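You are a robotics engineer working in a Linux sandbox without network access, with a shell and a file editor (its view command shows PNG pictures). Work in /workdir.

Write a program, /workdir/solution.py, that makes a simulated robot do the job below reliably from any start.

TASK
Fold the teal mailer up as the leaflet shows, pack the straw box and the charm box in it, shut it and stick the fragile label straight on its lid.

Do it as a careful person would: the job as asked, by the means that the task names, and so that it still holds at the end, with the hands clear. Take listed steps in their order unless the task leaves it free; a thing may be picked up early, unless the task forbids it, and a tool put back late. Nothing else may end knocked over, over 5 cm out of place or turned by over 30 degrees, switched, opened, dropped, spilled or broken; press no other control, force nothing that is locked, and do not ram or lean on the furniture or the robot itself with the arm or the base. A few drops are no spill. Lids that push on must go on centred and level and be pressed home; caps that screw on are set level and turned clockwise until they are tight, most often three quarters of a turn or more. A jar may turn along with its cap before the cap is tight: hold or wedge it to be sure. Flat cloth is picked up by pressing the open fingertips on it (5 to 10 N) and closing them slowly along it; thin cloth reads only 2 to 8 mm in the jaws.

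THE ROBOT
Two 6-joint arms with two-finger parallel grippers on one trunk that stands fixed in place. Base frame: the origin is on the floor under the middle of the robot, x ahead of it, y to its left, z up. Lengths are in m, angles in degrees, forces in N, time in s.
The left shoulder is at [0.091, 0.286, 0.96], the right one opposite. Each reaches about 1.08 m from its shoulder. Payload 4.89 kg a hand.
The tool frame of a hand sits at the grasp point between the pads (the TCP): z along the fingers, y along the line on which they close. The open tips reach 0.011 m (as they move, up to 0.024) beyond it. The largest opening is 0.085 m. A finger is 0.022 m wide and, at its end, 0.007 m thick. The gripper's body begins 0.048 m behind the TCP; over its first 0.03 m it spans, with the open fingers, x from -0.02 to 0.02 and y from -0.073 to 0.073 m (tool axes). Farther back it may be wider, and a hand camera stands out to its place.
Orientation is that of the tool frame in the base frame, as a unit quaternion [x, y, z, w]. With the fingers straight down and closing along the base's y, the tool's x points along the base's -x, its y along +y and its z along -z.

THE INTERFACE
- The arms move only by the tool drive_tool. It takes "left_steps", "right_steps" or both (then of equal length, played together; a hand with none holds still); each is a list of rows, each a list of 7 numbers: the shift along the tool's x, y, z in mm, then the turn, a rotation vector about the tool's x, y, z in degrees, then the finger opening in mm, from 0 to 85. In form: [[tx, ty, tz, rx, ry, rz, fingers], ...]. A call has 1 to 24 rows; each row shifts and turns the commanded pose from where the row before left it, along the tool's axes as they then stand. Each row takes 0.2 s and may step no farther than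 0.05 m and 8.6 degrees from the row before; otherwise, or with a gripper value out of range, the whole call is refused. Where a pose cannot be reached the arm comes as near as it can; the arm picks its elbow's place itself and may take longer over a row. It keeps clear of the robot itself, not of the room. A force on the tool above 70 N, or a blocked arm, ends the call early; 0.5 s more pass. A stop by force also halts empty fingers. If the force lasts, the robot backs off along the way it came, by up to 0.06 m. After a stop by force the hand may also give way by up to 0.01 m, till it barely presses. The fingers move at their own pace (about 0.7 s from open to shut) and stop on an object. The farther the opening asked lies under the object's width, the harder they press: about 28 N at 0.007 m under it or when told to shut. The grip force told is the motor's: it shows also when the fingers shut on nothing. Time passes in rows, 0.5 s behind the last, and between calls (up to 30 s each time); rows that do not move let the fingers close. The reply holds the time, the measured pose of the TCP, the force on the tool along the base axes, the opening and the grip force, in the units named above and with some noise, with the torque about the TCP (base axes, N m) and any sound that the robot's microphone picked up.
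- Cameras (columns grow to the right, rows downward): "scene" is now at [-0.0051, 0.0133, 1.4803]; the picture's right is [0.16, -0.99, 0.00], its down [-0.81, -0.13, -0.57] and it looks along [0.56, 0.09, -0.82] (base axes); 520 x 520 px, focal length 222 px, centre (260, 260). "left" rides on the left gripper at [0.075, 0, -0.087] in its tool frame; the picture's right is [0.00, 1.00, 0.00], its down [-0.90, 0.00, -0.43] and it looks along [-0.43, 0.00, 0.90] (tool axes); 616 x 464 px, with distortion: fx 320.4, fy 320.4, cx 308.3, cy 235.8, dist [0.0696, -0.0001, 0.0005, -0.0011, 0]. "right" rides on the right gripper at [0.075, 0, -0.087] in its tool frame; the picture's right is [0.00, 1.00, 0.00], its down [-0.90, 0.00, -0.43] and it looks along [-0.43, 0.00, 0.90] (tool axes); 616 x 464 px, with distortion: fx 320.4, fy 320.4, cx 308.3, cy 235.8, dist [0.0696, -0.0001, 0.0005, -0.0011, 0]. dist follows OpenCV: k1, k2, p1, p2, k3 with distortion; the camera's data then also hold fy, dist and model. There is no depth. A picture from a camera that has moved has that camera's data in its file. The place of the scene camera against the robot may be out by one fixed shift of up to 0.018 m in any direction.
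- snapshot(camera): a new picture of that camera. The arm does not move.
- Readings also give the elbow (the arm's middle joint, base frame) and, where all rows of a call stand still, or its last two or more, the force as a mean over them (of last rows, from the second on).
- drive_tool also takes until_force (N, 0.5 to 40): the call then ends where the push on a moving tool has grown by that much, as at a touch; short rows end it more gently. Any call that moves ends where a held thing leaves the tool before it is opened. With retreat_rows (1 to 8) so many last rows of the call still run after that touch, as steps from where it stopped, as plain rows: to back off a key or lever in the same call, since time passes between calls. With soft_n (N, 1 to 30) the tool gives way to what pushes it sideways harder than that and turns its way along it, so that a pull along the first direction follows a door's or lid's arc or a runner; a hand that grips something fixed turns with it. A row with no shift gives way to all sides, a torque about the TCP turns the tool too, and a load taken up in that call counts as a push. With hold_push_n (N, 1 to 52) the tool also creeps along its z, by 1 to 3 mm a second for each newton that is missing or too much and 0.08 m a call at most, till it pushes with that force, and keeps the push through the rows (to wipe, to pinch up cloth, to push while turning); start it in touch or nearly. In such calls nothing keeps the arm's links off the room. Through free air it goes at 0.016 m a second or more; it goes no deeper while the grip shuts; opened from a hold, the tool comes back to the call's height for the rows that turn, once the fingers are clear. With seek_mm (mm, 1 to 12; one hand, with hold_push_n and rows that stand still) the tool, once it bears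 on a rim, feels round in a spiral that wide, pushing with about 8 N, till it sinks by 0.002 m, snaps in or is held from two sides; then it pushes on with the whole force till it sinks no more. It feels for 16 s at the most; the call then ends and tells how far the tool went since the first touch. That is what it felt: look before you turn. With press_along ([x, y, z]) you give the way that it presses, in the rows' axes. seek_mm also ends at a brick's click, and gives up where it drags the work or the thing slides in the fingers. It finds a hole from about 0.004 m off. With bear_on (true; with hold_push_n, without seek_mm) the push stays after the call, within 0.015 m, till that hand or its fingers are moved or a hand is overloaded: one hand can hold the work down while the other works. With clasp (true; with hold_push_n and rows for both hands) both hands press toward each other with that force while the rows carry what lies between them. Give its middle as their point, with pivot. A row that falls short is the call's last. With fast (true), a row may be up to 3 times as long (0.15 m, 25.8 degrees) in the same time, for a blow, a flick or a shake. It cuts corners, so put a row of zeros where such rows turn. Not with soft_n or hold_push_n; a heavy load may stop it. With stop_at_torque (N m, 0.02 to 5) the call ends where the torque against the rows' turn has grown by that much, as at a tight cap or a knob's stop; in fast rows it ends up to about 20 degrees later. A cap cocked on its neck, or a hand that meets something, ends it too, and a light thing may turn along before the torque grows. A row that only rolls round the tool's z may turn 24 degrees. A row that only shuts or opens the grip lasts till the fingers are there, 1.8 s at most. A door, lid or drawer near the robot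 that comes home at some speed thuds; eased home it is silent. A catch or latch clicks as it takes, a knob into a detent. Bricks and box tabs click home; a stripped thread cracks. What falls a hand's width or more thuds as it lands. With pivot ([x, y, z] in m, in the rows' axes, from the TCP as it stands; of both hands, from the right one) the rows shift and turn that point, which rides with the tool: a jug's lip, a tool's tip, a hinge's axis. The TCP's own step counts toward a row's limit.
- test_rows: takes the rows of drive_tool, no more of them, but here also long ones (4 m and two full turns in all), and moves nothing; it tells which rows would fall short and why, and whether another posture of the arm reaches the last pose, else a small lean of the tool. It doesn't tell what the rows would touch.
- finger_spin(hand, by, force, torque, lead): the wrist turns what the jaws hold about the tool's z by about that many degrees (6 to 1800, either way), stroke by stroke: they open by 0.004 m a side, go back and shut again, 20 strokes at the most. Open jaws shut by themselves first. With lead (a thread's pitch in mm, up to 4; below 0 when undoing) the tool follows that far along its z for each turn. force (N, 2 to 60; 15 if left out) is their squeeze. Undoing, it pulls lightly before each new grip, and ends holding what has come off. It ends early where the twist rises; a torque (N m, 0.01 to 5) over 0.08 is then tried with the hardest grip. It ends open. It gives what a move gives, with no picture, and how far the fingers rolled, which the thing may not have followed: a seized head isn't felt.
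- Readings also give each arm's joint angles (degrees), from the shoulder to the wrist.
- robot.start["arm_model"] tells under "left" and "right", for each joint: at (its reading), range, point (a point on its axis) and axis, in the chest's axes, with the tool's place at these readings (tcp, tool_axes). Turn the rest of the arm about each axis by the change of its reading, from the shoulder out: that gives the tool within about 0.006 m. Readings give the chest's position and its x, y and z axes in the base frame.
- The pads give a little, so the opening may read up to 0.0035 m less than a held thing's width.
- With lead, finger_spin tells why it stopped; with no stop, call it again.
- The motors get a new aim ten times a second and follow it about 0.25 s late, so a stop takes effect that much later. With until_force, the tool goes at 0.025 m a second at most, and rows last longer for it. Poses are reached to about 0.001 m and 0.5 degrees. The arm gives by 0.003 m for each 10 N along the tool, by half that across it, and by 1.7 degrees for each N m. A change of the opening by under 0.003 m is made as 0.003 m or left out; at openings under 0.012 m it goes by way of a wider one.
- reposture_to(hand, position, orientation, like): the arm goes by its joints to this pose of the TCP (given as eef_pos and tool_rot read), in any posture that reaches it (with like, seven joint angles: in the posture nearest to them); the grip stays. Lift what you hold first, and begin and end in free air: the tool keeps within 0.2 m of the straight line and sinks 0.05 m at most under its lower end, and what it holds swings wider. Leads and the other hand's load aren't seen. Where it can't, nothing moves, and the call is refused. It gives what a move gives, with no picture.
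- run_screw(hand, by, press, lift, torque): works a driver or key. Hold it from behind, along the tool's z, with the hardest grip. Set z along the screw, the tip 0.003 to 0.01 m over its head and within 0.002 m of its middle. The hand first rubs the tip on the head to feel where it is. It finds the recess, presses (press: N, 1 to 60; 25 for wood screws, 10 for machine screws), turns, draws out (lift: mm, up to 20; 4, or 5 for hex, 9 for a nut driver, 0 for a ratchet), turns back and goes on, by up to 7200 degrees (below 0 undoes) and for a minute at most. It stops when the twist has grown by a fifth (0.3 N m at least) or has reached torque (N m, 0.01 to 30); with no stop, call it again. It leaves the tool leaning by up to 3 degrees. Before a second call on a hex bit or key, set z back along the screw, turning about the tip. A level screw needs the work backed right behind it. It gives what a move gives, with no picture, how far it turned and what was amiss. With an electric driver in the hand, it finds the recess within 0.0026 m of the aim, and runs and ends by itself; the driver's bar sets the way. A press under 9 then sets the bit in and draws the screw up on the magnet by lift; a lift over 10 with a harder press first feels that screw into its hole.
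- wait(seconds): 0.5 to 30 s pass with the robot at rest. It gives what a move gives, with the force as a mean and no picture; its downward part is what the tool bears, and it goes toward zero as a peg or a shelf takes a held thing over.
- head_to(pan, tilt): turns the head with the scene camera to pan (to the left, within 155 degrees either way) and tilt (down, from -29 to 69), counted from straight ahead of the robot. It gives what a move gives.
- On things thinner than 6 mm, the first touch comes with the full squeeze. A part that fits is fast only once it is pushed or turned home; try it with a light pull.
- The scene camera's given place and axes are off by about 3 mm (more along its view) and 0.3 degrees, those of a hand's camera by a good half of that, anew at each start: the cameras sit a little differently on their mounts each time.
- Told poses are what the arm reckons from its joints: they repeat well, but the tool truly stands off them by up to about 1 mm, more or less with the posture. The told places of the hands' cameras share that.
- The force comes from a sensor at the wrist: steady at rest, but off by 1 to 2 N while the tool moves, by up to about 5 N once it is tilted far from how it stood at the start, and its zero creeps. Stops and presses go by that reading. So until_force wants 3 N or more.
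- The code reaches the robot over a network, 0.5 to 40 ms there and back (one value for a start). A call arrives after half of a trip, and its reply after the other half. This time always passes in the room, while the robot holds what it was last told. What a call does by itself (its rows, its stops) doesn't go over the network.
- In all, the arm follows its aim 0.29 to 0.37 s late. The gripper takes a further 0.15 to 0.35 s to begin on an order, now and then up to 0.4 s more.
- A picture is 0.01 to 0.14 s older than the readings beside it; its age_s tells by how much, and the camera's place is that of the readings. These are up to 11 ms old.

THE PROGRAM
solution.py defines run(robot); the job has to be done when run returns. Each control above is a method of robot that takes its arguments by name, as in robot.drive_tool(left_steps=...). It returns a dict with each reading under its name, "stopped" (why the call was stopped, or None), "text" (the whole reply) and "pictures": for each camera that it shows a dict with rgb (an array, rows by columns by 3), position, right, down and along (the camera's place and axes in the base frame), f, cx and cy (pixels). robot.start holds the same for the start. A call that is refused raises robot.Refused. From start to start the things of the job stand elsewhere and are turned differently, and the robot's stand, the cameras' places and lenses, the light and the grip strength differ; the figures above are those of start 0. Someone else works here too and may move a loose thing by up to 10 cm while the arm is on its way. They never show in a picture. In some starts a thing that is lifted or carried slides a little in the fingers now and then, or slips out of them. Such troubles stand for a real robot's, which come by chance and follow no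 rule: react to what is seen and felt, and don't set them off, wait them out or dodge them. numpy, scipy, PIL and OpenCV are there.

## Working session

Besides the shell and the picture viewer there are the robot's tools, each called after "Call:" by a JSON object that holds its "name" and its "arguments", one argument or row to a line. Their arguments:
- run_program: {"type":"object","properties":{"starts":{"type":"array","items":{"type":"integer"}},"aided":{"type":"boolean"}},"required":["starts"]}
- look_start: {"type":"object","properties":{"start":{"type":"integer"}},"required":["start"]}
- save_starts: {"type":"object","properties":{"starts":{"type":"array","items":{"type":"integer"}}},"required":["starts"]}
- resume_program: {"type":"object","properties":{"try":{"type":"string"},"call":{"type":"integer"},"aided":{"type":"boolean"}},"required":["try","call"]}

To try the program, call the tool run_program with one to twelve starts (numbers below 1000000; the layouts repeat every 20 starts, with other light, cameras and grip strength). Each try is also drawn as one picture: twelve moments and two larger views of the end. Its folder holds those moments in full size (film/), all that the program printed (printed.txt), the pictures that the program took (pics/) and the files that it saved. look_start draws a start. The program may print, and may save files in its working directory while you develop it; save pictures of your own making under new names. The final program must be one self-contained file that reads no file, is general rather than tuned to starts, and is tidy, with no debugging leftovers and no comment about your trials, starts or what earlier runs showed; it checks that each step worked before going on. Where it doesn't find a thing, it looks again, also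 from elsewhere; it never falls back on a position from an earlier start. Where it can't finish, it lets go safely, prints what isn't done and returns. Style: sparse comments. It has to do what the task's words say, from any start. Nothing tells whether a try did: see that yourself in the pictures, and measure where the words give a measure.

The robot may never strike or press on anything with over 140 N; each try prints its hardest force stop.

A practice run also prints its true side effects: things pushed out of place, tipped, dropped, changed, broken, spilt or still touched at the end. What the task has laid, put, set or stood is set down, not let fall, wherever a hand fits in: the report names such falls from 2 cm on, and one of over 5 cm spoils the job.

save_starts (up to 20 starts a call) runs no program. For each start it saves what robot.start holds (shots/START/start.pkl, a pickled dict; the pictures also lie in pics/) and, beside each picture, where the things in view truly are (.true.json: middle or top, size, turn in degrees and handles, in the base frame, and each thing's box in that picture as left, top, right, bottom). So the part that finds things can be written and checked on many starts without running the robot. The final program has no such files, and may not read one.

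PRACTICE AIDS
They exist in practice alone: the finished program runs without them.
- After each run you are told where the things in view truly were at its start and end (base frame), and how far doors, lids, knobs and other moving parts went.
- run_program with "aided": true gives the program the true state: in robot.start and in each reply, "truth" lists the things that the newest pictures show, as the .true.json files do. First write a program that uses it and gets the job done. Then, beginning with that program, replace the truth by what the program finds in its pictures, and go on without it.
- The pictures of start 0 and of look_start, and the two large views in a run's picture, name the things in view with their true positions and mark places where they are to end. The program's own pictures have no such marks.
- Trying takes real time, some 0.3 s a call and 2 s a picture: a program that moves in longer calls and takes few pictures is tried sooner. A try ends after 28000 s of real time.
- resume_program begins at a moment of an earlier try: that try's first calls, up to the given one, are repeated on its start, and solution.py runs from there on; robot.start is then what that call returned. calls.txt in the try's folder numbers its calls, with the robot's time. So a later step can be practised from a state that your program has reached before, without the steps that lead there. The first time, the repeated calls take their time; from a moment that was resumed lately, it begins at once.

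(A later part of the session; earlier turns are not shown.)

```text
truly, at the start (base frame, m): teal mailer middle [0.719, -0.037, 0.741], turned -127.0 degrees; straw box middle [0.637, 0.347, 0.749], turned -74.0 degrees; teal mailer inside top [0.723, -0.039, 0.743], turned -127.0 degrees; charm box middle [0.744, 0.37, 0.75], turned -95.0 degrees; fragile label middle [0.692, -0.36, 0.815], turned -106.0 degrees; teal mailer right inner wall middle [0.591, -0.205, 0.741], turned to 0.0 degrees (shut 90.0, open 0.0); teal mailer right wall top middle [0.612, -0.177, 0.741], turned to 0.0 degrees (shut 90.0, open 0.0); teal mailer right outer wall middle [0.634, -0.149, 0.741], turned to 0.0 degrees (shut 90.0, open 0.0); teal mailer right front ear middle [0.56, -0.085, 0.741], turned to -0.0 degrees (shut 90.0, open 0.0); teal mailer right back ear middle [0.715, -0.203, 0.741], turned to 0.0 degrees (shut 90.0, open 0.0); teal mailer left front ear middle [0.724, 0.13, 0.741], turned to -0.0 degrees (shut 90.0, open 0.0); label feeder middle [0.728, -0.37, 0.777], turned -106.0 degrees; teal t-shirt middle [0.853, 0.539, 0.772], its own corners (two of the hem, then the upper outer ends) [[0.774, 0.535, 0.741], [0.846, 0.543, 0.741], [0.902, 0.441, 0.741], [0.798, 0.616, 0.741]], the middle of its top edge [0.937, 0.516, 0.745], 20% lying open; teal mailer left inner wall middle [0.848, 0.132, 0.741], turned to 0.0 degrees (shut 90.0, open 0.0); teal mailer left wall top middle [0.827, 0.104, 0.741], turned to 0.0 degrees (shut 90.0, open 0.0); teal mailer right lid wing middle [0.803, -0.253, 0.741], turned to 0.0 degrees (shut 90.0, open 0.0)
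truly, at the end (base frame, m): fragile label middle [0.578, -0.01, 0.806], turned -94.0 degrees; teal mailer right wall top middle [0.57, -0.097, 0.806], turned to 93.3 degrees (shut 90.0, open 0.0); teal mailer left wall top middle [0.586, 0.113, 0.806], turned to 92.8 degrees (shut 90.0, open 0.0); teal mailer right outer wall middle [0.57, -0.101, 0.774], turned to 89.6 degrees (shut 90.0, open 0.0); teal mailer left outer wall middle [0.586, 0.116, 0.774], turned to 89.6 degrees (shut 90.0, open 0.0); teal mailer left lid wing middle [0.585, 0.101, 0.78], turned to 98.6 degrees (shut 90.0, open 0.0); teal mailer right lid wing middle [0.572, -0.085, 0.78], turned to 99.1 degrees (shut 90.0, open 0.0); teal mailer left inner wall middle [0.586, 0.109, 0.774], turned to 86.6 degrees (shut 90.0, open 0.0); teal mailer right inner wall middle [0.57, -0.093, 0.774], turned to 86.1 degrees (shut 90.0, open 0.0); teal mailer lid middle [0.579, 0.008, 0.804], turned to 91.5 degrees (shut 90.0, open 0.0); teal mailer front wall middle [0.512, 0.013, 0.774], turned to 89.6 degrees (shut 90.0, open 0.0); teal mailer tuck flap middle [0.515, 0.012, 0.773], turned to 88.1 degrees (shut 90.0, open 0.0); teal mailer back wall middle [0.644, 0.003, 0.774], turned to 90.6 degrees (shut 90.0, open 0.0); label feeder middle [0.728, -0.37, 0.777], turned -106.0 degrees
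truly, parts that move: teal mailer right inner wall turns from 90 (shut) to 0 (open) degrees: 0 at the start, 0 to 111.1 on the way, 86.1 at the end; teal mailer right wall top turns from 90 (shut) to 0 (open) degrees: 0 at the start, -0.2 to 98.9 on the way, 93.3 at the end; teal mailer right outer wall turns from 90 (shut) to 0 (open) degrees: 0 at the start, -0.1 to 90.6 on the way, 89.6 at the end; teal mailer right front ear turns from 90 (shut) to 0 (open) degrees: -0 at the start, -13.3 to 161.9 on the way, 89.6 at the end; teal mailer right back ear turns from 90 (shut) to 0 (open) degrees: 0 at the start, -57.7 to 167.7 on the way, 89.6 at the end; teal mailer left front ear turns from 90 (shut) to 0 (open) degrees: -0 at the start, -13.3 to 164.8 on the way, 89.6 at the end; teal mailer left inner wall turns from 90 (shut) to 0 (open) degrees: 0 at the start, 0 to 99.7 on the way, 86.6 at the end; teal mailer left wall top turns from 90 (shut) to 0 (open) degrees: 0 at the start, 0 to 98.3 on the way, 92.8 at the end

start 100: the program ran to its end; ended at 729 s after 373 calls; force stops 0; side effects: none; picture: runs/091_start100/film.png
truly, at the start (base frame, m): teal mailer middle [0.733, 0.076, 0.741], turned -67.0 degrees; straw box middle [0.725, 0.465, 0.749], turned -110.0 degrees; teal mailer inside top [0.737, 0.077, 0.743], turned -67.0 degrees; charm box middle [0.823, 0.428, 0.75], turned -103.0 degrees; fragile label middle [0.782, -0.246, 0.815], turned -106.0 degrees; teal mailer right front ear middle [0.695, -0.086, 0.741], turned to -0.0 degrees (shut 90.0, open 0.0); teal mailer front wall middle [0.642, 0.038, 0.741], turned to 0.0 degrees (shut 90.0, open 0.0); teal mailer left inner wall middle [0.651, 0.272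, 0.741], turned to 0.0 degrees (shut 90.0, open 0.0); teal mailer left wall top middle [0.665, 0.239, 0.741], turned to 0.0 degrees (shut 90.0, open 0.0); teal mailer right outer wall middle [0.787, -0.054, 0.741], turned to 0.0 degrees (shut 90.0, open 0.0); teal mailer left front ear middle [0.591, 0.163, 0.741], turned to -0.0 degrees (shut 90.0, open 0.0); teal mailer left outer wall middle [0.679, 0.206, 0.741], turned to 0.0 degrees (shut 90.0, open 0.0); teal mailer right wall top middle [0.801, -0.087, 0.741], turned to 0.0 degrees (shut 90.0, open 0.0); teal mailer right inner wall middle [0.815, -0.12, 0.741], turned to 0.0 degrees (shut 90.0, open 0.0); label feeder middle [0.819, -0.256, 0.777], turned -106.0 degrees
truly, at the end (base frame, m): fragile label middle [0.669, 0.103, 0.806], turned -91.0 degrees; teal mailer left wall top middle [0.673, 0.228, 0.806], turned to 91.3 degrees (shut 90.0, open 0.0); teal mailer right wall top middle [0.672, 0.017, 0.806], turned to 92.0 degrees (shut 90.0, open 0.0); teal mailer left outer wall middle [0.673, 0.231, 0.774], turned to 89.6 degrees (shut 90.0, open 0.0); teal mailer right outer wall middle [0.672, 0.014, 0.774], turned to 89.6 degrees (shut 90.0, open 0.0); teal mailer left lid wing middle [0.673, 0.215, 0.78], turned to 99.3 degrees (shut 90.0, open 0.0); teal mailer left inner wall middle [0.673, 0.224, 0.774], turned to 88.0 degrees (shut 90.0, open 0.0); teal mailer right lid wing middle [0.673, 0.03, 0.78], turned to 100.0 degrees (shut 90.0, open 0.0); teal mailer right inner wall middle [0.672, 0.021, 0.774], turned to 87.4 degrees (shut 90.0, open 0.0); teal mailer lid middle [0.673, 0.122, 0.804], turned to 91.5 degrees (shut 90.0, open 0.0); teal mailer front wall middle [0.606, 0.123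, 0.774], turned to 89.4 degrees (shut 90.0, open 0.0); teal mailer tuck flap middle [0.609, 0.123, 0.773], turned to 88.1 degrees (shut 90.0, open 0.0); teal mailer back wall middle [0.739, 0.122, 0.774], turned to 90.6 degrees (shut 90.0, open 0.0); label feeder middle [0.819, -0.256, 0.777], turned -106.0 degrees
truly, parts that move: teal mailer right front ear turns from 90 (shut) to 0 (open) degrees: -0 at the start, -7.3 to 163.7 on the way, 89.6 at the end; teal mailer front wall turns from 90 (shut) to 0 (open) degrees: 0 at the start, 0 to 138.4 on the way, 89.4 at the end; teal mailer left inner wall turns from 90 (shut) to 0 (open) degrees: 0 at the start, 0 to 109.6 on the way, 88 at the end; teal mailer left wall top turns from 90 (shut) to 0 (open) degrees: 0 at the start, 0 to 98.6 on the way, 91.3 at the end; teal mailer right outer wall turns from 90 (shut) to 0 (open) degrees: 0 at the start, -0.1 to 90.5 on the way, 89.6 at the end; teal mailer left front ear turns from 90 (shut) to 0 (open) degrees: -0 at the start, -7.3 to 163.6 on the way, 89.6 at the end; teal mailer left outer wall turns from 90 (shut) to 0 (open) degrees: 0 at the start, -0.1 to 90.6 on the way, 89.6 at the end; teal mailer right wall top turns from 90 (shut) to 0 (open) degrees: 0 at the start, -0.2 to 98.9 on the way, 92 at the end

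start 101: the program ran to its end; ended at 672 s after 342 calls; force stops 0; side effects: none; picture: runs/091_start101/film.png
truly, at the start (base frame, m): teal mailer middle [0.563, 0.028, 0.741], turned -76.0 degrees; straw box middle [0.581, 0.426, 0.749], turned -95.0 degrees; teal mailer inside top [0.566, 0.029, 0.743], turned -76.0 degrees; charm box middle [0.663, 0.394, 0.75], turned -95.0 degrees; fragile label middle [0.637, -0.301, 0.815], turned -88.0 degrees; teal mailer left lid wing middle [0.724, 0.195, 0.741], turned to 0.0 degrees (shut 90.0, open 0.0); teal mailer left back ear middle [0.624, 0.183, 0.741], turned to 0.0 degrees (shut 90.0, open 0.0); teal mailer left inner wall middle [0.51, 0.234, 0.741], turned to 0.0 degrees (shut 90.0, open 0.0); teal mailer left wall top middle [0.519, 0.2, 0.741], turned to 0.0 degrees (shut 90.0, open 0.0); teal mailer right front ear middle [0.501, -0.126, 0.741], turned to -0.0 degrees (shut 90.0, open 0.0); teal mailer right outer wall middle [0.597, -0.108, 0.741], turned to 0.0 degrees (shut 90.0, open 0.0); teal mailer right wall top middle [0.606, -0.143, 0.741], turned to 0.0 degrees (shut 90.0, open 0.0); teal mailer left outer wall middle [0.528, 0.165, 0.741], turned to 0.0 degrees (shut 90.0, open 0.0); teal mailer right inner wall middle [0.615, -0.177, 0.741], turned to 0.0 degrees (shut 90.0, open 0.0); teal t-shirt middle [0.803, 0.589, 0.772], its own corners (two of the hem, then the upper outer ends) [[0.724, 0.585, 0.741], [0.796, 0.593, 0.741], [0.852, 0.491, 0.741], [0.748, 0.666, 0.741]], the middle of its top edge [0.887, 0.566, 0.745], 20% lying open; teal mailer front wall middle [0.467, 0.004, 0.741], turned to 0.0 degrees (shut 90.0, open 0.0)
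truly, at the end (base frame, m): fragile label middle [0.521, 0.052, 0.806], turned -89.0 degrees; teal mailer right wall top middle [0.524, -0.035, 0.806], turned to 94.0 degrees (shut 90.0, open 0.0); teal mailer left wall top middle [0.517, 0.176, 0.806], turned to 92.5 degrees (shut 90.0, open 0.0); teal mailer right outer wall middle [0.524, -0.038, 0.774], turned to 89.6 degrees (shut 90.0, open 0.0); teal mailer left outer wall middle [0.517, 0.179, 0.774], turned to 89.6 degrees (shut 90.0, open 0.0); teal mailer right lid wing middle [0.524, -0.023, 0.78], turned to 99.3 degrees (shut 90.0, open 0.0); teal mailer right inner wall middle [0.524, -0.031, 0.774], turned to 85.4 degrees (shut 90.0, open 0.0); teal mailer left lid wing middle [0.518, 0.163, 0.78], turned to 99.9 degrees (shut 90.0, open 0.0); teal mailer left inner wall middle [0.517, 0.172, 0.774], turned to 86.9 degrees (shut 90.0, open 0.0); teal mailer lid middle [0.522, 0.07, 0.804], turned to 91.5 degrees (shut 90.0, open 0.0); teal mailer front wall middle [0.454, 0.068, 0.774], turned to 89.7 degrees (shut 90.0, open 0.0); teal mailer tuck flap middle [0.457, 0.068, 0.773], turned to 88.1 degrees (shut 90.0, open 0.0); teal mailer back wall middle [0.587, 0.073, 0.774], turned to 90.6 degrees (shut 90.0, open 0.0); label feeder middle [0.674, -0.3, 0.777], turned -88.0 degrees
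truly, parts that move: teal mailer left lid wing turns from 90 (shut) to 0 (open) degrees: 0 at the start, -0.3 to 169.5 on the way, 99.9 at the end; teal mailer left back ear turns from 90 (shut) to 0 (open) degrees: 0 at the start, -59.2 to 167 on the way, 89.6 at the end; teal mailer left inner wall turns from 90 (shut) to 0 (open) degrees: 0 at the start, 0 to 109.1 on the way, 86.9 at the end; teal mailer left wall top turns from 90 (shut) to 0 (open) degrees: 0 at the start, 0 to 97.9 on the way, 92.5 at the end; teal mailer right front ear turns from 90 (shut) to 0 (open) degrees: -0 at the start, -9.6 to 164.6 on the way, 89.6 at the end; teal mailer right outer wall turns from 90 (shut) to 0 (open) degrees: 0 at the start, -0.1 to 90.6 on the way, 89.6 at the end; teal mailer right wall top turns from 90 (shut) to 0 (open) degrees: 0 at the start, -0.3 to 98.9 on the way, 94 at the end; teal mailer left outer wall turns from 90 (shut) to 0 (open) degrees: 0 at the start, -0.1 to 90.7 on the way, 89.6 at the end

start 102: the program ran to its end; ended at 704 s after 359 calls; force stops 0; side effects: none; picture: runs/091_start102/film.png
truly, at the start (base frame, m): teal mailer middle [0.711, 0.032, 0.741], turned -53.0 degrees; straw box middle [0.717, 0.426, 0.749], turned -75.0 degrees; teal mailer inside top [0.714, 0.035, 0.743], turned -53.0 degrees; charm box middle [0.816, 0.376, 0.75], turned -94.0 degrees; fragile label middle [0.786, -0.31, 0.815], turned -91.0 degrees; teal mailer front wall middle [0.632, -0.027, 0.741], turned to 0.0 degrees (shut 90.0, open 0.0); teal mailer left inner wall middle [0.584, 0.202, 0.741], turned to 0.0 degrees (shut 90.0, open 0.0); teal mailer right front ear middle [0.714, -0.134, 0.741], turned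 to -0.0 degrees (shut 90.0, open 0.0); teal mailer left back ear middle [0.709, 0.199, 0.741], turned to 0.0 degrees (shut 90.0, open 0.0); teal mailer left lid wing middle [0.797, 0.248, 0.741], turned to 0.0 degrees (shut 90.0, open 0.0); teal mailer left wall top middle [0.605, 0.174, 0.741], turned to 0.0 degrees (shut 90.0, open 0.0); teal mailer left front ear middle [0.552, 0.082, 0.741], turned to -0.0 degrees (shut 90.0, open 0.0); teal mailer left outer wall middle [0.627, 0.145, 0.741], turned to 0.0 degrees (shut 90.0, open 0.0); teal mailer right outer wall middle [0.796, -0.081, 0.741], turned to 0.0 degrees (shut 90.0, open 0.0); teal mailer right wall top middle [0.817, -0.109, 0.741], turned to 0.0 degrees (shut 90.0, open 0.0); teal mailer right inner wall middle [0.838, -0.138, 0.741], turned to 0.0 degrees (shut 90.0, open 0.0)
truly, at the end (base frame, m): fragile label middle [0.652, 0.043, 0.806], turned -87.0 degrees; teal mailer left wall top middle [0.647, 0.167, 0.806], turned to 92.2 degrees (shut 90.0, open 0.0); teal mailer right wall top middle [0.659, -0.043, 0.806], turned to 93.2 degrees (shut 90.0, open 0.0); teal mailer right outer wall middle [0.659, -0.046, 0.774], turned to 89.6 degrees (shut 90.0, open 0.0); teal mailer left outer wall middle [0.647, 0.171, 0.774], turned to 89.6 degrees (shut 90.0, open 0.0); teal mailer right lid wing middle [0.659, -0.031, 0.78], turned to 98.5 degrees (shut 90.0, open 0.0); teal mailer left lid wing middle [0.648, 0.155, 0.78], turned to 99.5 degrees (shut 90.0, open 0.0); teal mailer left inner wall middle [0.648, 0.164, 0.774], turned to 87.2 degrees (shut 90.0, open 0.0); teal mailer right inner wall middle [0.659, -0.039, 0.774], turned to 86.2 degrees (shut 90.0, open 0.0); teal mailer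 lid middle [0.654, 0.062, 0.804], turned to 91.5 degrees (shut 90.0, open 0.0); teal mailer front wall middle [0.587, 0.059, 0.774], turned to 89.8 degrees (shut 90.0, open 0.0); teal mailer tuck flap middle [0.59, 0.059, 0.773], turned to 88.1 degrees (shut 90.0, open 0.0); teal mailer back wall middle [0.719, 0.066, 0.774], turned to 90.6 degrees (shut 90.0, open 0.0); label feeder middle [0.824, -0.311, 0.777], turned -91.0 degrees
truly, parts that move: teal mailer front wall turns from 90 (shut) to 0 (open) degrees: 0 at the start, 0 to 138.2 on the way, 89.8 at the end; teal mailer left inner wall turns from 90 (shut) to 0 (open) degrees: 0 at the start, 0 to 110.9 on the way, 87.2 at the end; teal mailer right front ear turns from 90 (shut) to 0 (open) degrees: -0 at the start, -6.8 to 164.9 on the way, 89.6 at the end; teal mailer left back ear turns from 90 (shut) to 0 (open) degrees: 0 at the start, -62 to 165.2 on the way, 89.6 at the end; teal mailer left lid wing turns from 90 (shut) to 0 (open) degrees: 0 at the start, 0 to 168.9 on the way, 99.5 at the end; teal mailer left wall top turns from 90 (shut) to 0 (open) degrees: 0 at the start, 0 to 98.8 on the way, 92.2 at the end; teal mailer left front ear turns from 90 (shut) to 0 (open) degrees: -0 at the start, -6.8 to 163.9 on the way, 89.6 at the end; teal mailer left outer wall turns from 90 (shut) to 0 (open) degrees: 0 at the start, -0.1 to 90.6 on the way, 89.6 at the end
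```

```bash
cd /workdir; ls runs | tail -15; ls runs/091_start95; cat runs/091_start95/printed.txt; wc -l src/*.py solution.py
```

```text
089_start6
089_start7
090_start80
091_start100
091_start101
091_start102
091_start91
091_start92
091_start93
091_start94
091_start95
091_start96
091_start97
091_start98
091_start99
calls.txt
film
film.png
pics
printed.txt
solution.py
Stopped: the back is not folded (a pose is out of reach). Not done: folding the front and back wall, folding the ears, locking the side walls, packing the boxes, turning the lid's flaps in, shutting the lid, sticking the label on.
   175 src/a_core.py
    65 src/b_card.py
   359 src/c_sight.py
   160 src/d_job.py
   151 src/e_place.py
   386 src/f_fold.py
   235 src/g_pack.py
   145 src/h_main.py
  1676 solution.py
  3352 total
```

View /workdir/runs/091_start95/film.png

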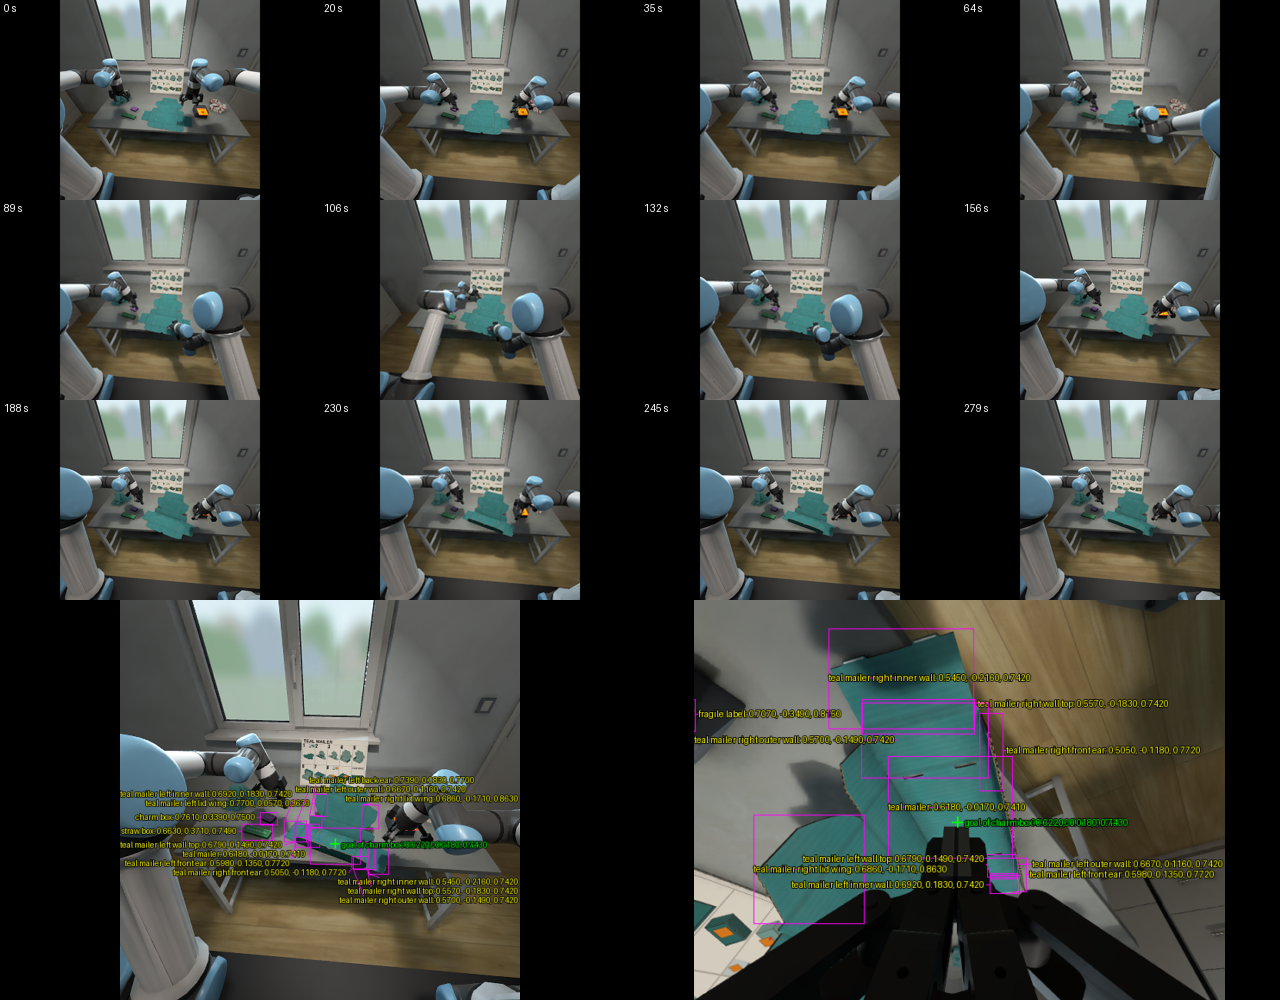

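```bash
cd /workdir; cat src/a_core.py src/b_card.py src/d_job.py src/e_place.py
```

```text
"""Folds the teal mailer, packs both boxes, shuts it and labels it. Lengths are in mm, angles in degrees."""
import re
from functools import partial

import cv2
import numpy as np
from scipy import ndimage
from scipy.optimize import least_squares
from scipy.spatial.transform import Rotation

HANDS = ("left", "right")
SIGN = {"left": -1, "right": 1}
OTHER = {"left": "right", "right": "left"}
X, Y, Z = np.eye(3)


class Failed(Exception):
    pass


def vec(*values):
    return np.array(values, float)


def unit(v):
    return np.asarray(v, float) / np.linalg.norm(v)


def sin(angle):
    return np.sin(np.radians(angle))


def cos(angle):
    return np.cos(np.radians(angle))


def wrap(angle, period=360):
    return (angle + period / 2) % period - period / 2


def turn(axis, angle):
    return Rotation.from_rotvec(unit(axis) * angle, degrees=True).as_matrix()


def tool(right=0, front=0, roll=0):
    """Tool axes in a work frame: fingers down, camera in front, then rolled, and leaning right and to the front."""
    upright = np.column_stack([-Y, -X, -Z])
    lean = Rotation.from_rotvec([front, right, 0], degrees=True).as_matrix()
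    return lean @ turn(Z, roll) @ upright


def tip_length(opening):
    """How far the fingertips reach beyond the TCP."""
    return np.sqrt(57.5 ** 2 - (opening / 2 - 5.7) ** 2) - 33


class Frame:
    """Work frame on the table: x to the right and y away from the robot when yaw is -90."""

    def __init__(self, origin, yaw, tilt=(0, 0)):
        self.origin, self.yaw, self.tilt = vec(*origin), float(yaw), vec(*tilt)
        self.axes = turn(Z, yaw) @ Rotation.from_rotvec([*tilt, 0], degrees=True).as_matrix()

    def world(self, point):
        return self.origin + np.asarray(point, float) @ self.axes.T

    def local(self, point):
        return (np.asarray(point, float) - self.origin) @ self.axes

    def pose(self, point, axes, opening=0, contact=(0, 0, 0)):
        """Hand pose that puts `contact` (tool axes, from between the fingertips) on `point`."""
        rot = self.axes @ axes
        return self.world(point) - rot @ (vec(*contact) + tip_length(opening) * Z), rot, opening


class Rig:
    """Keeps the commanded poses and turns waypoints into rows."""

    def __init__(self, robot):
        self.robot = robot
        self.reply = robot.start
        self.short = False
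        self.clicks = 0
        self.aim = {h: (*self.pose(h), min(85.0, self.opening(h))) for h in HANDS}

    def pose(self, hand):
        place, quaternion = self.reply[hand + "_eef_pos"], self.reply[hand + "_tool_rot"]
        return 1000 * vec(*place), Rotation.from_quat(quaternion).as_matrix()

    def opening(self, hand):
        return 1000 * self.reply[hand + "_gripper_width"]

    def force(self, hand):
        return vec(*self.reply[hand + "_ft_force"])

    def squeeze(self, hand):
        return self.reply[hand + "_gripper_force"]

    def tip(self, hand):
        place, rot = self.pose(hand)
        return place + rot[:, 2] * tip_length(self.opening(hand))

    def _note(self, reply):
        self.reply = reply
        self.clicks += sum(line.count("click") for line in reply["text"].splitlines() if line.startswith("heard"))

    def wait(self, seconds=0.5):
        self._note(self.robot.wait(seconds=seconds))

    def picture(self, camera):
        return self.robot.snapshot(camera=camera)["pictures"][camera]

    def _steps(self, paths, step, twist):
        steps = {h: [self.aim[h]] for h in paths}
        for legs in zip(*paths.values()):
            spans, count = {}, 1
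            for hand, (place, rot, opening) in zip(paths, legs):
                start, start_rot, _ = steps[hand][-1]
                swing = Rotation.from_matrix(start_rot.T @ rot).as_rotvec()
                spans[hand] = start, start_rot, place - start, swing, opening
                count = max(count, np.linalg.norm(place - start) / step, np.degrees(np.linalg.norm(swing)) / twist)
            count = int(np.ceil(count - 1e-6))
            for hand, (start, start_rot, shift, swing, opening) in spans.items():
                for part in np.arange(1, count + 1) / count:
                    rot = start_rot @ Rotation.from_rotvec(swing * part).as_matrix()
                    steps[hand].append((start + shift * part, rot, opening))
        return steps

    @staticmethod
    def _rows(steps):
        return [[*map(float, ra.T @ (pb - pa)), *map(float, Rotation.from_matrix(ra.T @ rb).as_rotvec(degrees=True)),
                 float(opening)] for (pa, ra, _), (pb, rb, opening) in zip(steps, steps[1:])]

    def move(self, paths, step=40, twist=8, carrying=False, **options):
        """Drives each hand through its pose or list of poses; tells whether the way was gone to its end."""
        paths = {h: p if isinstance(p, list) else [p] for h, p in paths.items()}
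        steps = self._steps(paths, step, twist)
        count = len(next(iter(steps.values()))) - 1
        for first in range(0, count, 24):
            part = {h: s[first:first + 25] for h, s in steps.items()}
            self._note(self.robot.drive_tool(**{h + "_steps": self._rows(s) for h, s in part.items()}, **options))
            self.aim.update({h: s[-1] for h, s in part.items()})
            stopped, meant = self.reply["stopped"], dict(self.aim)
            short = [h for h in paths if h + " hand out of reach" in self.reply["text"]]
            self.settle(*(HANDS if stopped else paths if "hold_push_n" in options else short))
            self.short = bool(short)
            if stopped and "held thing left" in stopped and not carrying and not short:
                # card that gives way between the jaws reads like a lost load
                done = min(count, first + int(re.search(r"row (\d+)", stopped).group(1)))
                rest = {h: steps[h][done:] if h in steps else [meant[h]] * (count + 1 - done) for h in HANDS}
                return self.move(rest, step, twist, **options)
            if stopped or short:
                return False
        return True

    def settle(self, *hands):
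        for hand in hands:
            self.aim[hand] = (*self.pose(hand), self.aim[hand][2])

    def astray(self, hand):
        (place, rot), aim = self.pose(hand), self.aim[hand]
        return np.linalg.norm(place - aim[0]) > 1.3 or Rotation.from_matrix(rot.T @ aim[1]).magnitude() > 0.012

    def resync(self, hands):
        """Takes up where free hands stand, as a stop under load leaves their commanded pose uncertain."""
        if any(map(self.astray, hands)):
            self.wait()
            self.settle(*filter(self.astray, hands))

    def shifted(self, hand, shift, opening=None):
        place, rot, now = self.aim[hand]
        return place + shift, rot, now if opening is None else opening

    def grip(self, hand, opening):
        self.move({hand: self.shifted(hand, 0 * Z, opening)})


CARD = 3.0
FINGER = np.array([(x, y * half, -back) for back, half in [(0, 3.8), *((b, 7.5) for b in range(2, 40))]
                   for x in (-11, 11) for y in (-1, 1)])


def mirrored(outline):
    return [*outline, *((-x, y) for x, y in reversed(outline))]


def blank():
    """Panels of the flat mailer: parent, a point on the crease, the way the panel lies from it, and its outline."""
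    panels = {"floor": (None, (0, 0), Y, mirrored([(108.3, -66.5), (108.3, 66.5)])),
              "front": ("floor", (0, -66.5), -Y, mirrored([(11, -131.5), (104.8, -131.5), (104.8, -66.5)])),
              "back": ("floor", (0, 66.5), Y, mirrored([(104.8, 66.5), (104.8, 131.5)])),
              "lid": ("back", (0, 131.5), Y, mirrored([(97.3, 131.5), (97.3, 261.2)])),
              "tuck": ("lid", (0, 261.2), Y, mirrored([(93, 261.2), (93, 300), (87, 314), (73, 320)]))}
    for side in HANDS:
        g = SIGN[side]
        flaps = {"outer": ("floor", 108.3, [(108.3, -68), (173.3, -68), (173.3, 68), (108.3, 68)]),
                 "top": (side + " outer", 173.3, [(173.3, -68), (180, -68), (180, 68), (173.3, 68)]),
                 "inner": (side + " top", 180, [(180, -63), (243.5, -61), (243.5, 61), (180, 63)]),
                 "wing": ("lid", 97.3, [(97.3, 133), (112, 137), (126, 147), (141, 164), (154, 187), (154, 235),
                                        (97.3, 255.5)])}
        for wall, end in (("front", -1), ("back", 1)):
            ear = [(104.8, 69), (168, 69), (168, 113), (143, 127), (104.8, 130)]
            flaps[wall + " ear"] = (wall, 104.8, [(x, end * y) for x, y in ear])
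        for name, (parent, crease, outline) in flaps.items():
            panels[side + " " + name] = (parent, (g * crease, 0), g * X, [(g * x, y) for x, y in outline])
    return panels


PANELS = blank()


def spread(angles):
    """For each panel, the turn and shift that take its flat points (z from mid-card) into the mailer's frame."""
    placed = {None: (np.eye(3), CARD / 2 * Z)}
    for name, (parent, crease, out, _) in PANELS.items():
        rot, shift = placed[parent]
        fold, pivot = turn(np.cross(out, Z), angles.get(name, 0)), vec(*crease, 0)
        placed[name] = rot @ fold, shift + rot @ (pivot - fold @ pivot)
    return placed


class Crease:
    """A fold line and the panel beyond it, which lies along `out` when flat and folds toward `up`."""

    def __init__(self, base, out, reach, half, up=Z):
        self.base, self.out, self.up, self.reach, self.half = vec(*base), out, up, reach, half
        self.along = np.cross(up, out)
        self.along *= np.sign(self.along @ (1, 1, 9))

    def axes(self, angle):
        return np.array([self.out * cos(angle) + self.up * sin(angle), self.along,
                         self.up * cos(angle) - self.out * sin(angle)])

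    def behind(self, angle, radius, offset, axes, gap=0):
        """Where the shut fingertips stand when they touch the panel's outer face at that fold angle."""
        panel = self.axes(angle)
        points = FINGER @ axes.T @ panel.T + (radius, offset, 0)
        under = (points[:, 0] <= self.reach) & (np.abs(points[:, 1]) <= self.half)
        height = points[under, 2].max() if under.any() else 0
        return self.base + vec(radius, offset, -CARD / 2 - gap - height) @ panel


TABLE = 740
UPRIGHT = tool()


def leaning(angle, azimuth, roll=0):
    """Tool axes that lean toward the azimuth (0 in front, 90 to the right), with the camera on the low side."""
    return turn(Z, azimuth) @ tool(front=angle, roll=roll)


def moved(waypoint, shift):
    return waypoint[0] + shift, *waypoint[1:]


def ramp(keys, steps):
    """The keys with more between them, so that no value changes by more than its step."""
    keys = np.array(keys, float)
    filled = [keys[0]]
    for a, b in zip(keys, keys[1:]):
        filled += list(np.linspace(a, b, int(np.ceil(np.max(np.abs(b - a) / steps))) + 1)[1:])
    return filled


def arc(waypoint_at, start, end, step=10):
    return [waypoint_at(angle) for angle in ramp([start, end], step)[1:]]


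def perch(hand, height=200):
    """Where a hand waits and looks at the mailer."""
    return vec(SIGN[hand] * 205, -55, height), leaning(20, SIGN[hand] * 75), 0


class Job:
    """What is known of the table, and the moves that all steps share.

    A waypoint is a fingertip point, tool axes and an opening, in the mailer's frame unless another is given."""

    def __init__(self, robot):
        self.rig = Rig(robot)
        self.cameras = {name: Camera(name in HANDS) for name in ("scene", *HANDS)}
        self.card = Card(Frame((650, 0, TABLE), -90), {})
        self.edge = None
        self.things = {}
        self.locked = {}
        self.ways_out = {}

    @property
    def frame(self):
        return self.card.frame

    def angle(self, *joints):
        return sum(self.card.angles.get(joint, 0) for joint in joints)

    def force(self, hand):
        return self.rig.force(hand) @ self.frame.axes

    def go(self, paths, frame=None, **options):
        poses = {hand: [(frame or self.frame).pose(*w) for w in (path if isinstance(path, list) else [path])]
                 for hand, path in paths.items()}
        self.drive(poses, **options)

    def drive(self, poses, **options):
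        if not self.rig.move(poses, **options):
            raise Failed(self.rig.reply["stopped"] or "a pose is out of reach")

    def park(self, height=200):
        self.go({hand: perch(hand, height) for hand in HANDS if hand not in self.ways_out})

    def view(self, camera, picture=None):
        hands = [(self.rig.tip(hand), self.rig.pose(hand)[1], self.rig.opening(hand)) for hand in HANDS]
        return View(picture or self.rig.picture(camera), self.cameras[camera], hands)

    def followed(self, views, expected, lost):
        """The card fitted to the views; `expected` gives the likely, least and most angle of the folds just worked."""
        folded = {joint: angle for joint, angle in self.card.angles.items() if abs(angle) > 6}
        card = Card(self.frame, {**folded, **{joint: span[0] for joint, span in expected.items()}, **self.locked})
        slack = {joint: 0.5 if joint in self.locked else 15 if joint in expected else 4 if joint in folded else 2
                 for joint in NAMES[1:]}
        if lost:
            card = card.searched(views[0], self.frame.yaw + np.arange(-40, 41, 5)).fitted(views[:1], {}, (12, 8, 4))
        card = card.fitted(views, slack)
        for joint, (_, least, most) in expected.items():
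            card = card.scanned(views, joint, least, most)
        return card.fitted(views, slack, (8, 5, 3, 2))

    def look(self, *guesses):
        """Finds the mailer anew, by the guess at its folds that the pictures bear out best."""
        self.rig.resync([hand for hand in HANDS if hand not in self.ways_out])
        for height in (None, 290):
            if height:
                self.park(height)
            views = [self.view(camera) for camera in self.cameras]
            for lost in (False, True):
                cards = [self.followed(views, expected, lost) for expected in guesses or [{}]]
                card = max(cards, key=lambda card: card.evidence(views))
                shown = card.support(views)
                if shown.sum() > max(30, 0.65 * len(shown)):
                    self.card = card
                    return views
        raise Failed("the mailer does not look as it should")

    def hold(self, hand, place, axes, opening, force, above=40, lean=0 * Z):
        """Presses the flat card on the table with the fingertips."""
        point = vec(*place, CARD + 11 * abs(axes[2, 0]) + (opening / 2 + 3.8) * abs(axes[2, 1]))
        self.go({hand: [(point + up * Z, axes, opening) for up in (above, 15, 5)]})
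        zero = self.force(hand)
        loose = min(85, opening + 5) if opening else 0
        self.ways_out[hand] = [self.frame.pose(point + up * Z, axes, loose) for up in (0, 5, 40, 140)]
        push = -0.2 * force * (Z + axes[:, 2] * axes[2, 2])
        self.go({hand: [(point + part * push, axes, opening) for part in (0, 0.5, 1)]})
        push -= (force * Z - lean - self.force(hand) + zero) * (0.25, 0.3, 0.4)
        self.go({hand: (point + push, axes, opening)})

    def pinch(self, hand, way_in, thickness):
        """Comes in along the waypoints, takes the wall that stands at the last, and bears down on it a little."""
        point, axes, opening = way_in[-1]
        self.go({hand: way_in[:-1]})
        self.go({hand: way_in[-1]}, step=20)
        self.ways_out[hand] = [self.frame.pose(point, axes, 0)] + [self.frame.pose(*w) for w in way_in[::-1]]
        self.go({hand: [(point, axes, 0)] * 2 + [(point - down * Z, axes, 0) for down in (2, 4)]})
        if abs(self.rig.opening(hand) - thickness) > 2.2:
            raise Failed("the wall is not in the jaws")

    def let_go(self, hand):
        if hand in self.ways_out:
            self.drive({hand: self.ways_out.pop(hand)})

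    def withdraw(self):
        """Frees both hands from wherever they stopped and takes them back to their perches."""
        rig = self.rig
        for hand in sorted(HANDS, key=lambda h: h in self.ways_out):
            if hand in self.ways_out:
                rig.move({hand: self.ways_out.pop(hand)})
            else:
                rig.settle(hand)
                if rig.opening(hand) > 2:
                    rig.grip(hand, min(85, rig.opening(hand) + 8))
                rig.move({hand: rig.shifted(hand, -50 * rig.aim[hand][1][:, 2])}, step=15)
            rig.move({hand: rig.shifted(hand, max(0, self.frame.origin[2] + 200 - rig.tip(hand)[2]) * Z)}, step=25)
        for hand in HANDS:
            rig.move({hand: self.frame.pose(*perch(hand))})

    def attempt(self, step, *arguments):
        """Runs a step; if it fails, frees the hands and tells why."""
        try:
            step(self, *arguments)
        except (Failed, self.rig.robot.Refused) as error:
            self.withdraw()
            return str(error)
        return None

    def ensure(self, what, step, done, *guesses):
        """Runs the step and looks, until it is seen to be done."""
        for _ in range(4):
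            trouble = self.attempt(*step)
            self.look(*guesses)
            if done():
                return
        raise Failed(f"{what} ({trouble or 'it did not stay'})")


OVERHANG_AT = 105  # from the table's edge to the middle of the floor panel


def survey(job):
    """Finds the flat mailer, the table's edge and the loose things, and sets the scene camera right."""
    rig = job.rig
    scene = job.view("scene", rig.robot.start["pictures"]["scene"])
    for height in (240, 290, 200):
        card = job.card.searched(scene, np.arange(-270, 90, 5))
        above = Frame((np.clip(card.frame.origin[0] + 30, 550, 800), card.frame.origin[1], TABLE), -90)
        job.go({hand: ((SIGN[hand] * 240, 0, height), UPRIGHT, 0) for hand in HANDS}, above)
        views = {camera: job.view(camera) for camera in job.cameras}
        scene, near = views["scene"], [views[hand] for hand in HANDS]
        card = card.searched(scene, card.frame.yaw + np.arange(-40, 41, 5)).fitted([scene], {}, (12, 8, 4))
        card = card.fitted(near, {"z": 10}, (25, 16, 10, 5, 3))
        if card.support(near).mean() > 0.75:
            job.card = card.fitted([scene, *near], {"z": 3}, (8, 5, 3, 2, 2), [scene.camera])
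            job.edge = table_edge(scene, job.frame)
            for name in THINGS:
                spot(job, name, [*near, scene])
            if job.edge and len(job.things) == len(THINGS):
                return
    raise Failed("the mailer, the boxes and the label were not all found")


def foot(job, name):
    return job.frame.origin[2] + FEEDER_TOP * (name == "label")


def spot(job, name, views):
    for view in views:
        frame = locate(view, name, foot(job, name))
        if frame:
            job.things[name] = frame
            return frame
    return None


def footprint(job, name):
    points = job.things[name].world(FEEDER if name == "label" else block(name))
    return cv2.convexHull(points[:, :2].astype(np.float32))[:, 0]


def room_at(job, point):
    return -max(cv2.pointPolygonTest(footprint(job, name), tuple(point[:2]), True) for name in THINGS)


def working_place(job):
    """Square to the table, with the front wall over its edge and room for the hands on both sides."""
    least, most = -200, 200
    for name in THINGS:
        ys, room = footprint(job, name)[:, 1], 310 if name == "label" else 280
        if ys.mean() < job.frame.origin[1]:
            least = max(least, ys.max() + room)
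        else:
            most = min(most, ys.min() - room)
    y = np.clip(0, least, most) if least < most else (least + most) / 2
    return Frame((job.edge + OVERHANG_AT, y, job.frame.origin[2]), -90)


def route(job, goal, notches):
    """Frames along the bowed way to the goal that keeps the blank farthest from the other things."""
    start, cell = job.frame, 4
    free = np.ones((400, 500), np.uint8)
    for name in THINGS:
        cv2.fillConvexPoly(free, (footprint(job, name)[:, ::-1] / cell + (250, 0)).astype(np.int32), 0)
    room = cell * (ndimage.distance_transform_edt(free) - ndimage.distance_transform_edt(1 - free))

    def frames(bow):
        return [Frame(start.origin + (goal.origin - start.origin) * t + 4 * t * (1 - t) * bow,
                      start.yaw + wrap(goal.yaw - start.yaw) * t) for t in np.linspace(0, 1, 13)[1:]]

    def cost(bow):
        total = np.linalg.norm(bow) + 10 * max(bow[0], 0)
        for frame in frames(bow):
            cells = frame.world(RIM_POINT)[:, :2] / cell + (0, 250)
            total += max(0, 25 - ndimage.map_coordinates(room, cells.T, order=1, mode="nearest").min()) ** 2
            total += max(0, job.edge + 15 - frame.world(notches)[:, 0].min()) ** 2
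        return total

    return frames(min((vec(x, y, 0) for x in range(-60, 21, 20) for y in range(-75, 76, 15)), key=cost))


def slide(job):
    """Cages the blank between two fingertips in opposite notches and slides it to the working place."""
    def room(diagonal):
        return min(18, *(room_at(job, job.frame.world(g * vec(177, diagonal * 80.5, 0))) for g in (-1, 1)))

    turning = 1 if wrap(job.frame.yaw + 90) < 0 else -1
    way = max((turning, -turning), key=room)
    notch = {hand: SIGN[hand] * vec(177, way * 80.5, 0) for hand in HANDS}
    aside = {hand: SIGN[hand] * vec(5, way * 5, 0) for hand in HANDS}

    def above(*heights):
        return {hand: [(notch[hand] + aside[hand] + up * Z, UPRIGHT, 0) for up in heights] for hand in HANDS}

    job.go(above(110))
    job.go(above(60))
    before = job.frame
    views = job.look()
    for name in THINGS:
        spot(job, name, views[::-1])
    if np.linalg.norm(job.frame.origin - before.origin) > 25:
        raise Failed("the mailer was moved")
    job.go(above(40, 15, 6))
    zero = {hand: job.force(hand) for hand in HANDS}
    depth = dict.fromkeys(HANDS, -1.5)
    for _ in range(8):
        loose = [hand for hand in HANDS if (job.force(hand) - zero[hand])[2] < 2]
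        if not loose:
            break
        depth.update({hand: depth[hand] + 1.5 for hand in loose})
        job.go({hand: (notch[hand] + aside[hand] - depth[hand] * Z, UPRIGHT, 0) for hand in loose})
    heights = [job.rig.tip(hand)[2] + (job.force(hand) - zero[hand])[2] / 8 for hand in HANDS]
    if loose or np.ptp(heights) > 2.5:
        raise Failed("a fingertip is not on the table")
    job.go({hand: (notch[hand] - depth[hand] * Z, UPRIGHT, 0) for hand in HANDS}, step=5)
    goal = working_place(job)
    slack = goal.origin - job.frame.origin
    frames = route(job, Frame(goal.origin + np.clip(slack, -6, 6), goal.yaw), np.array(list(notch.values())))
    job.drive({hand: [f.pose(notch[hand] - depth[hand] * Z, UPRIGHT) for f in frames] for hand in HANDS}, step=15)
    job.go(above(0, 20, 110), frames[-1])
    job.card = Card(Frame((*goal.origin[:2], np.mean(heights)), goal.yaw), job.card.angles)
    job.park()


def in_place(job):
    goal = working_place(job)
    ahead, aside, _ = job.frame.origin - goal.origin
    return -12 < ahead < 8 and abs(aside) < 15 and abs(wrap(job.frame.yaw - goal.yaw)) < 5


def calibrate(job):
    """Sets the cameras right from views of the flat blank with the hands rolled different ways."""
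    views = [job.view(camera) for camera in job.cameras]
    for x, y, azimuth in ((150, 40, 170), (150, 20, 60), (190, -40, -40)):
        job.go({hand: ((SIGN[hand] * x, y, 170), leaning(0, SIGN[hand] * azimuth), 0) for hand in HANDS}, twist=8.5)
        views += [job.view(hand) for hand in HANDS]
    job.park()
    cameras = list(job.cameras.values())
    before = [camera.mount.copy() for camera in cameras]
    card = job.card.fitted(views, {}, (8, 5, 3, 2, 2), cameras)
    if min(card.support([view]).mean() for view in views) > 0.7:
        job.card = card
        return True
    for camera, mount in zip(cameras, before):
        camera.mount = mount
    job.look()
    return False
```

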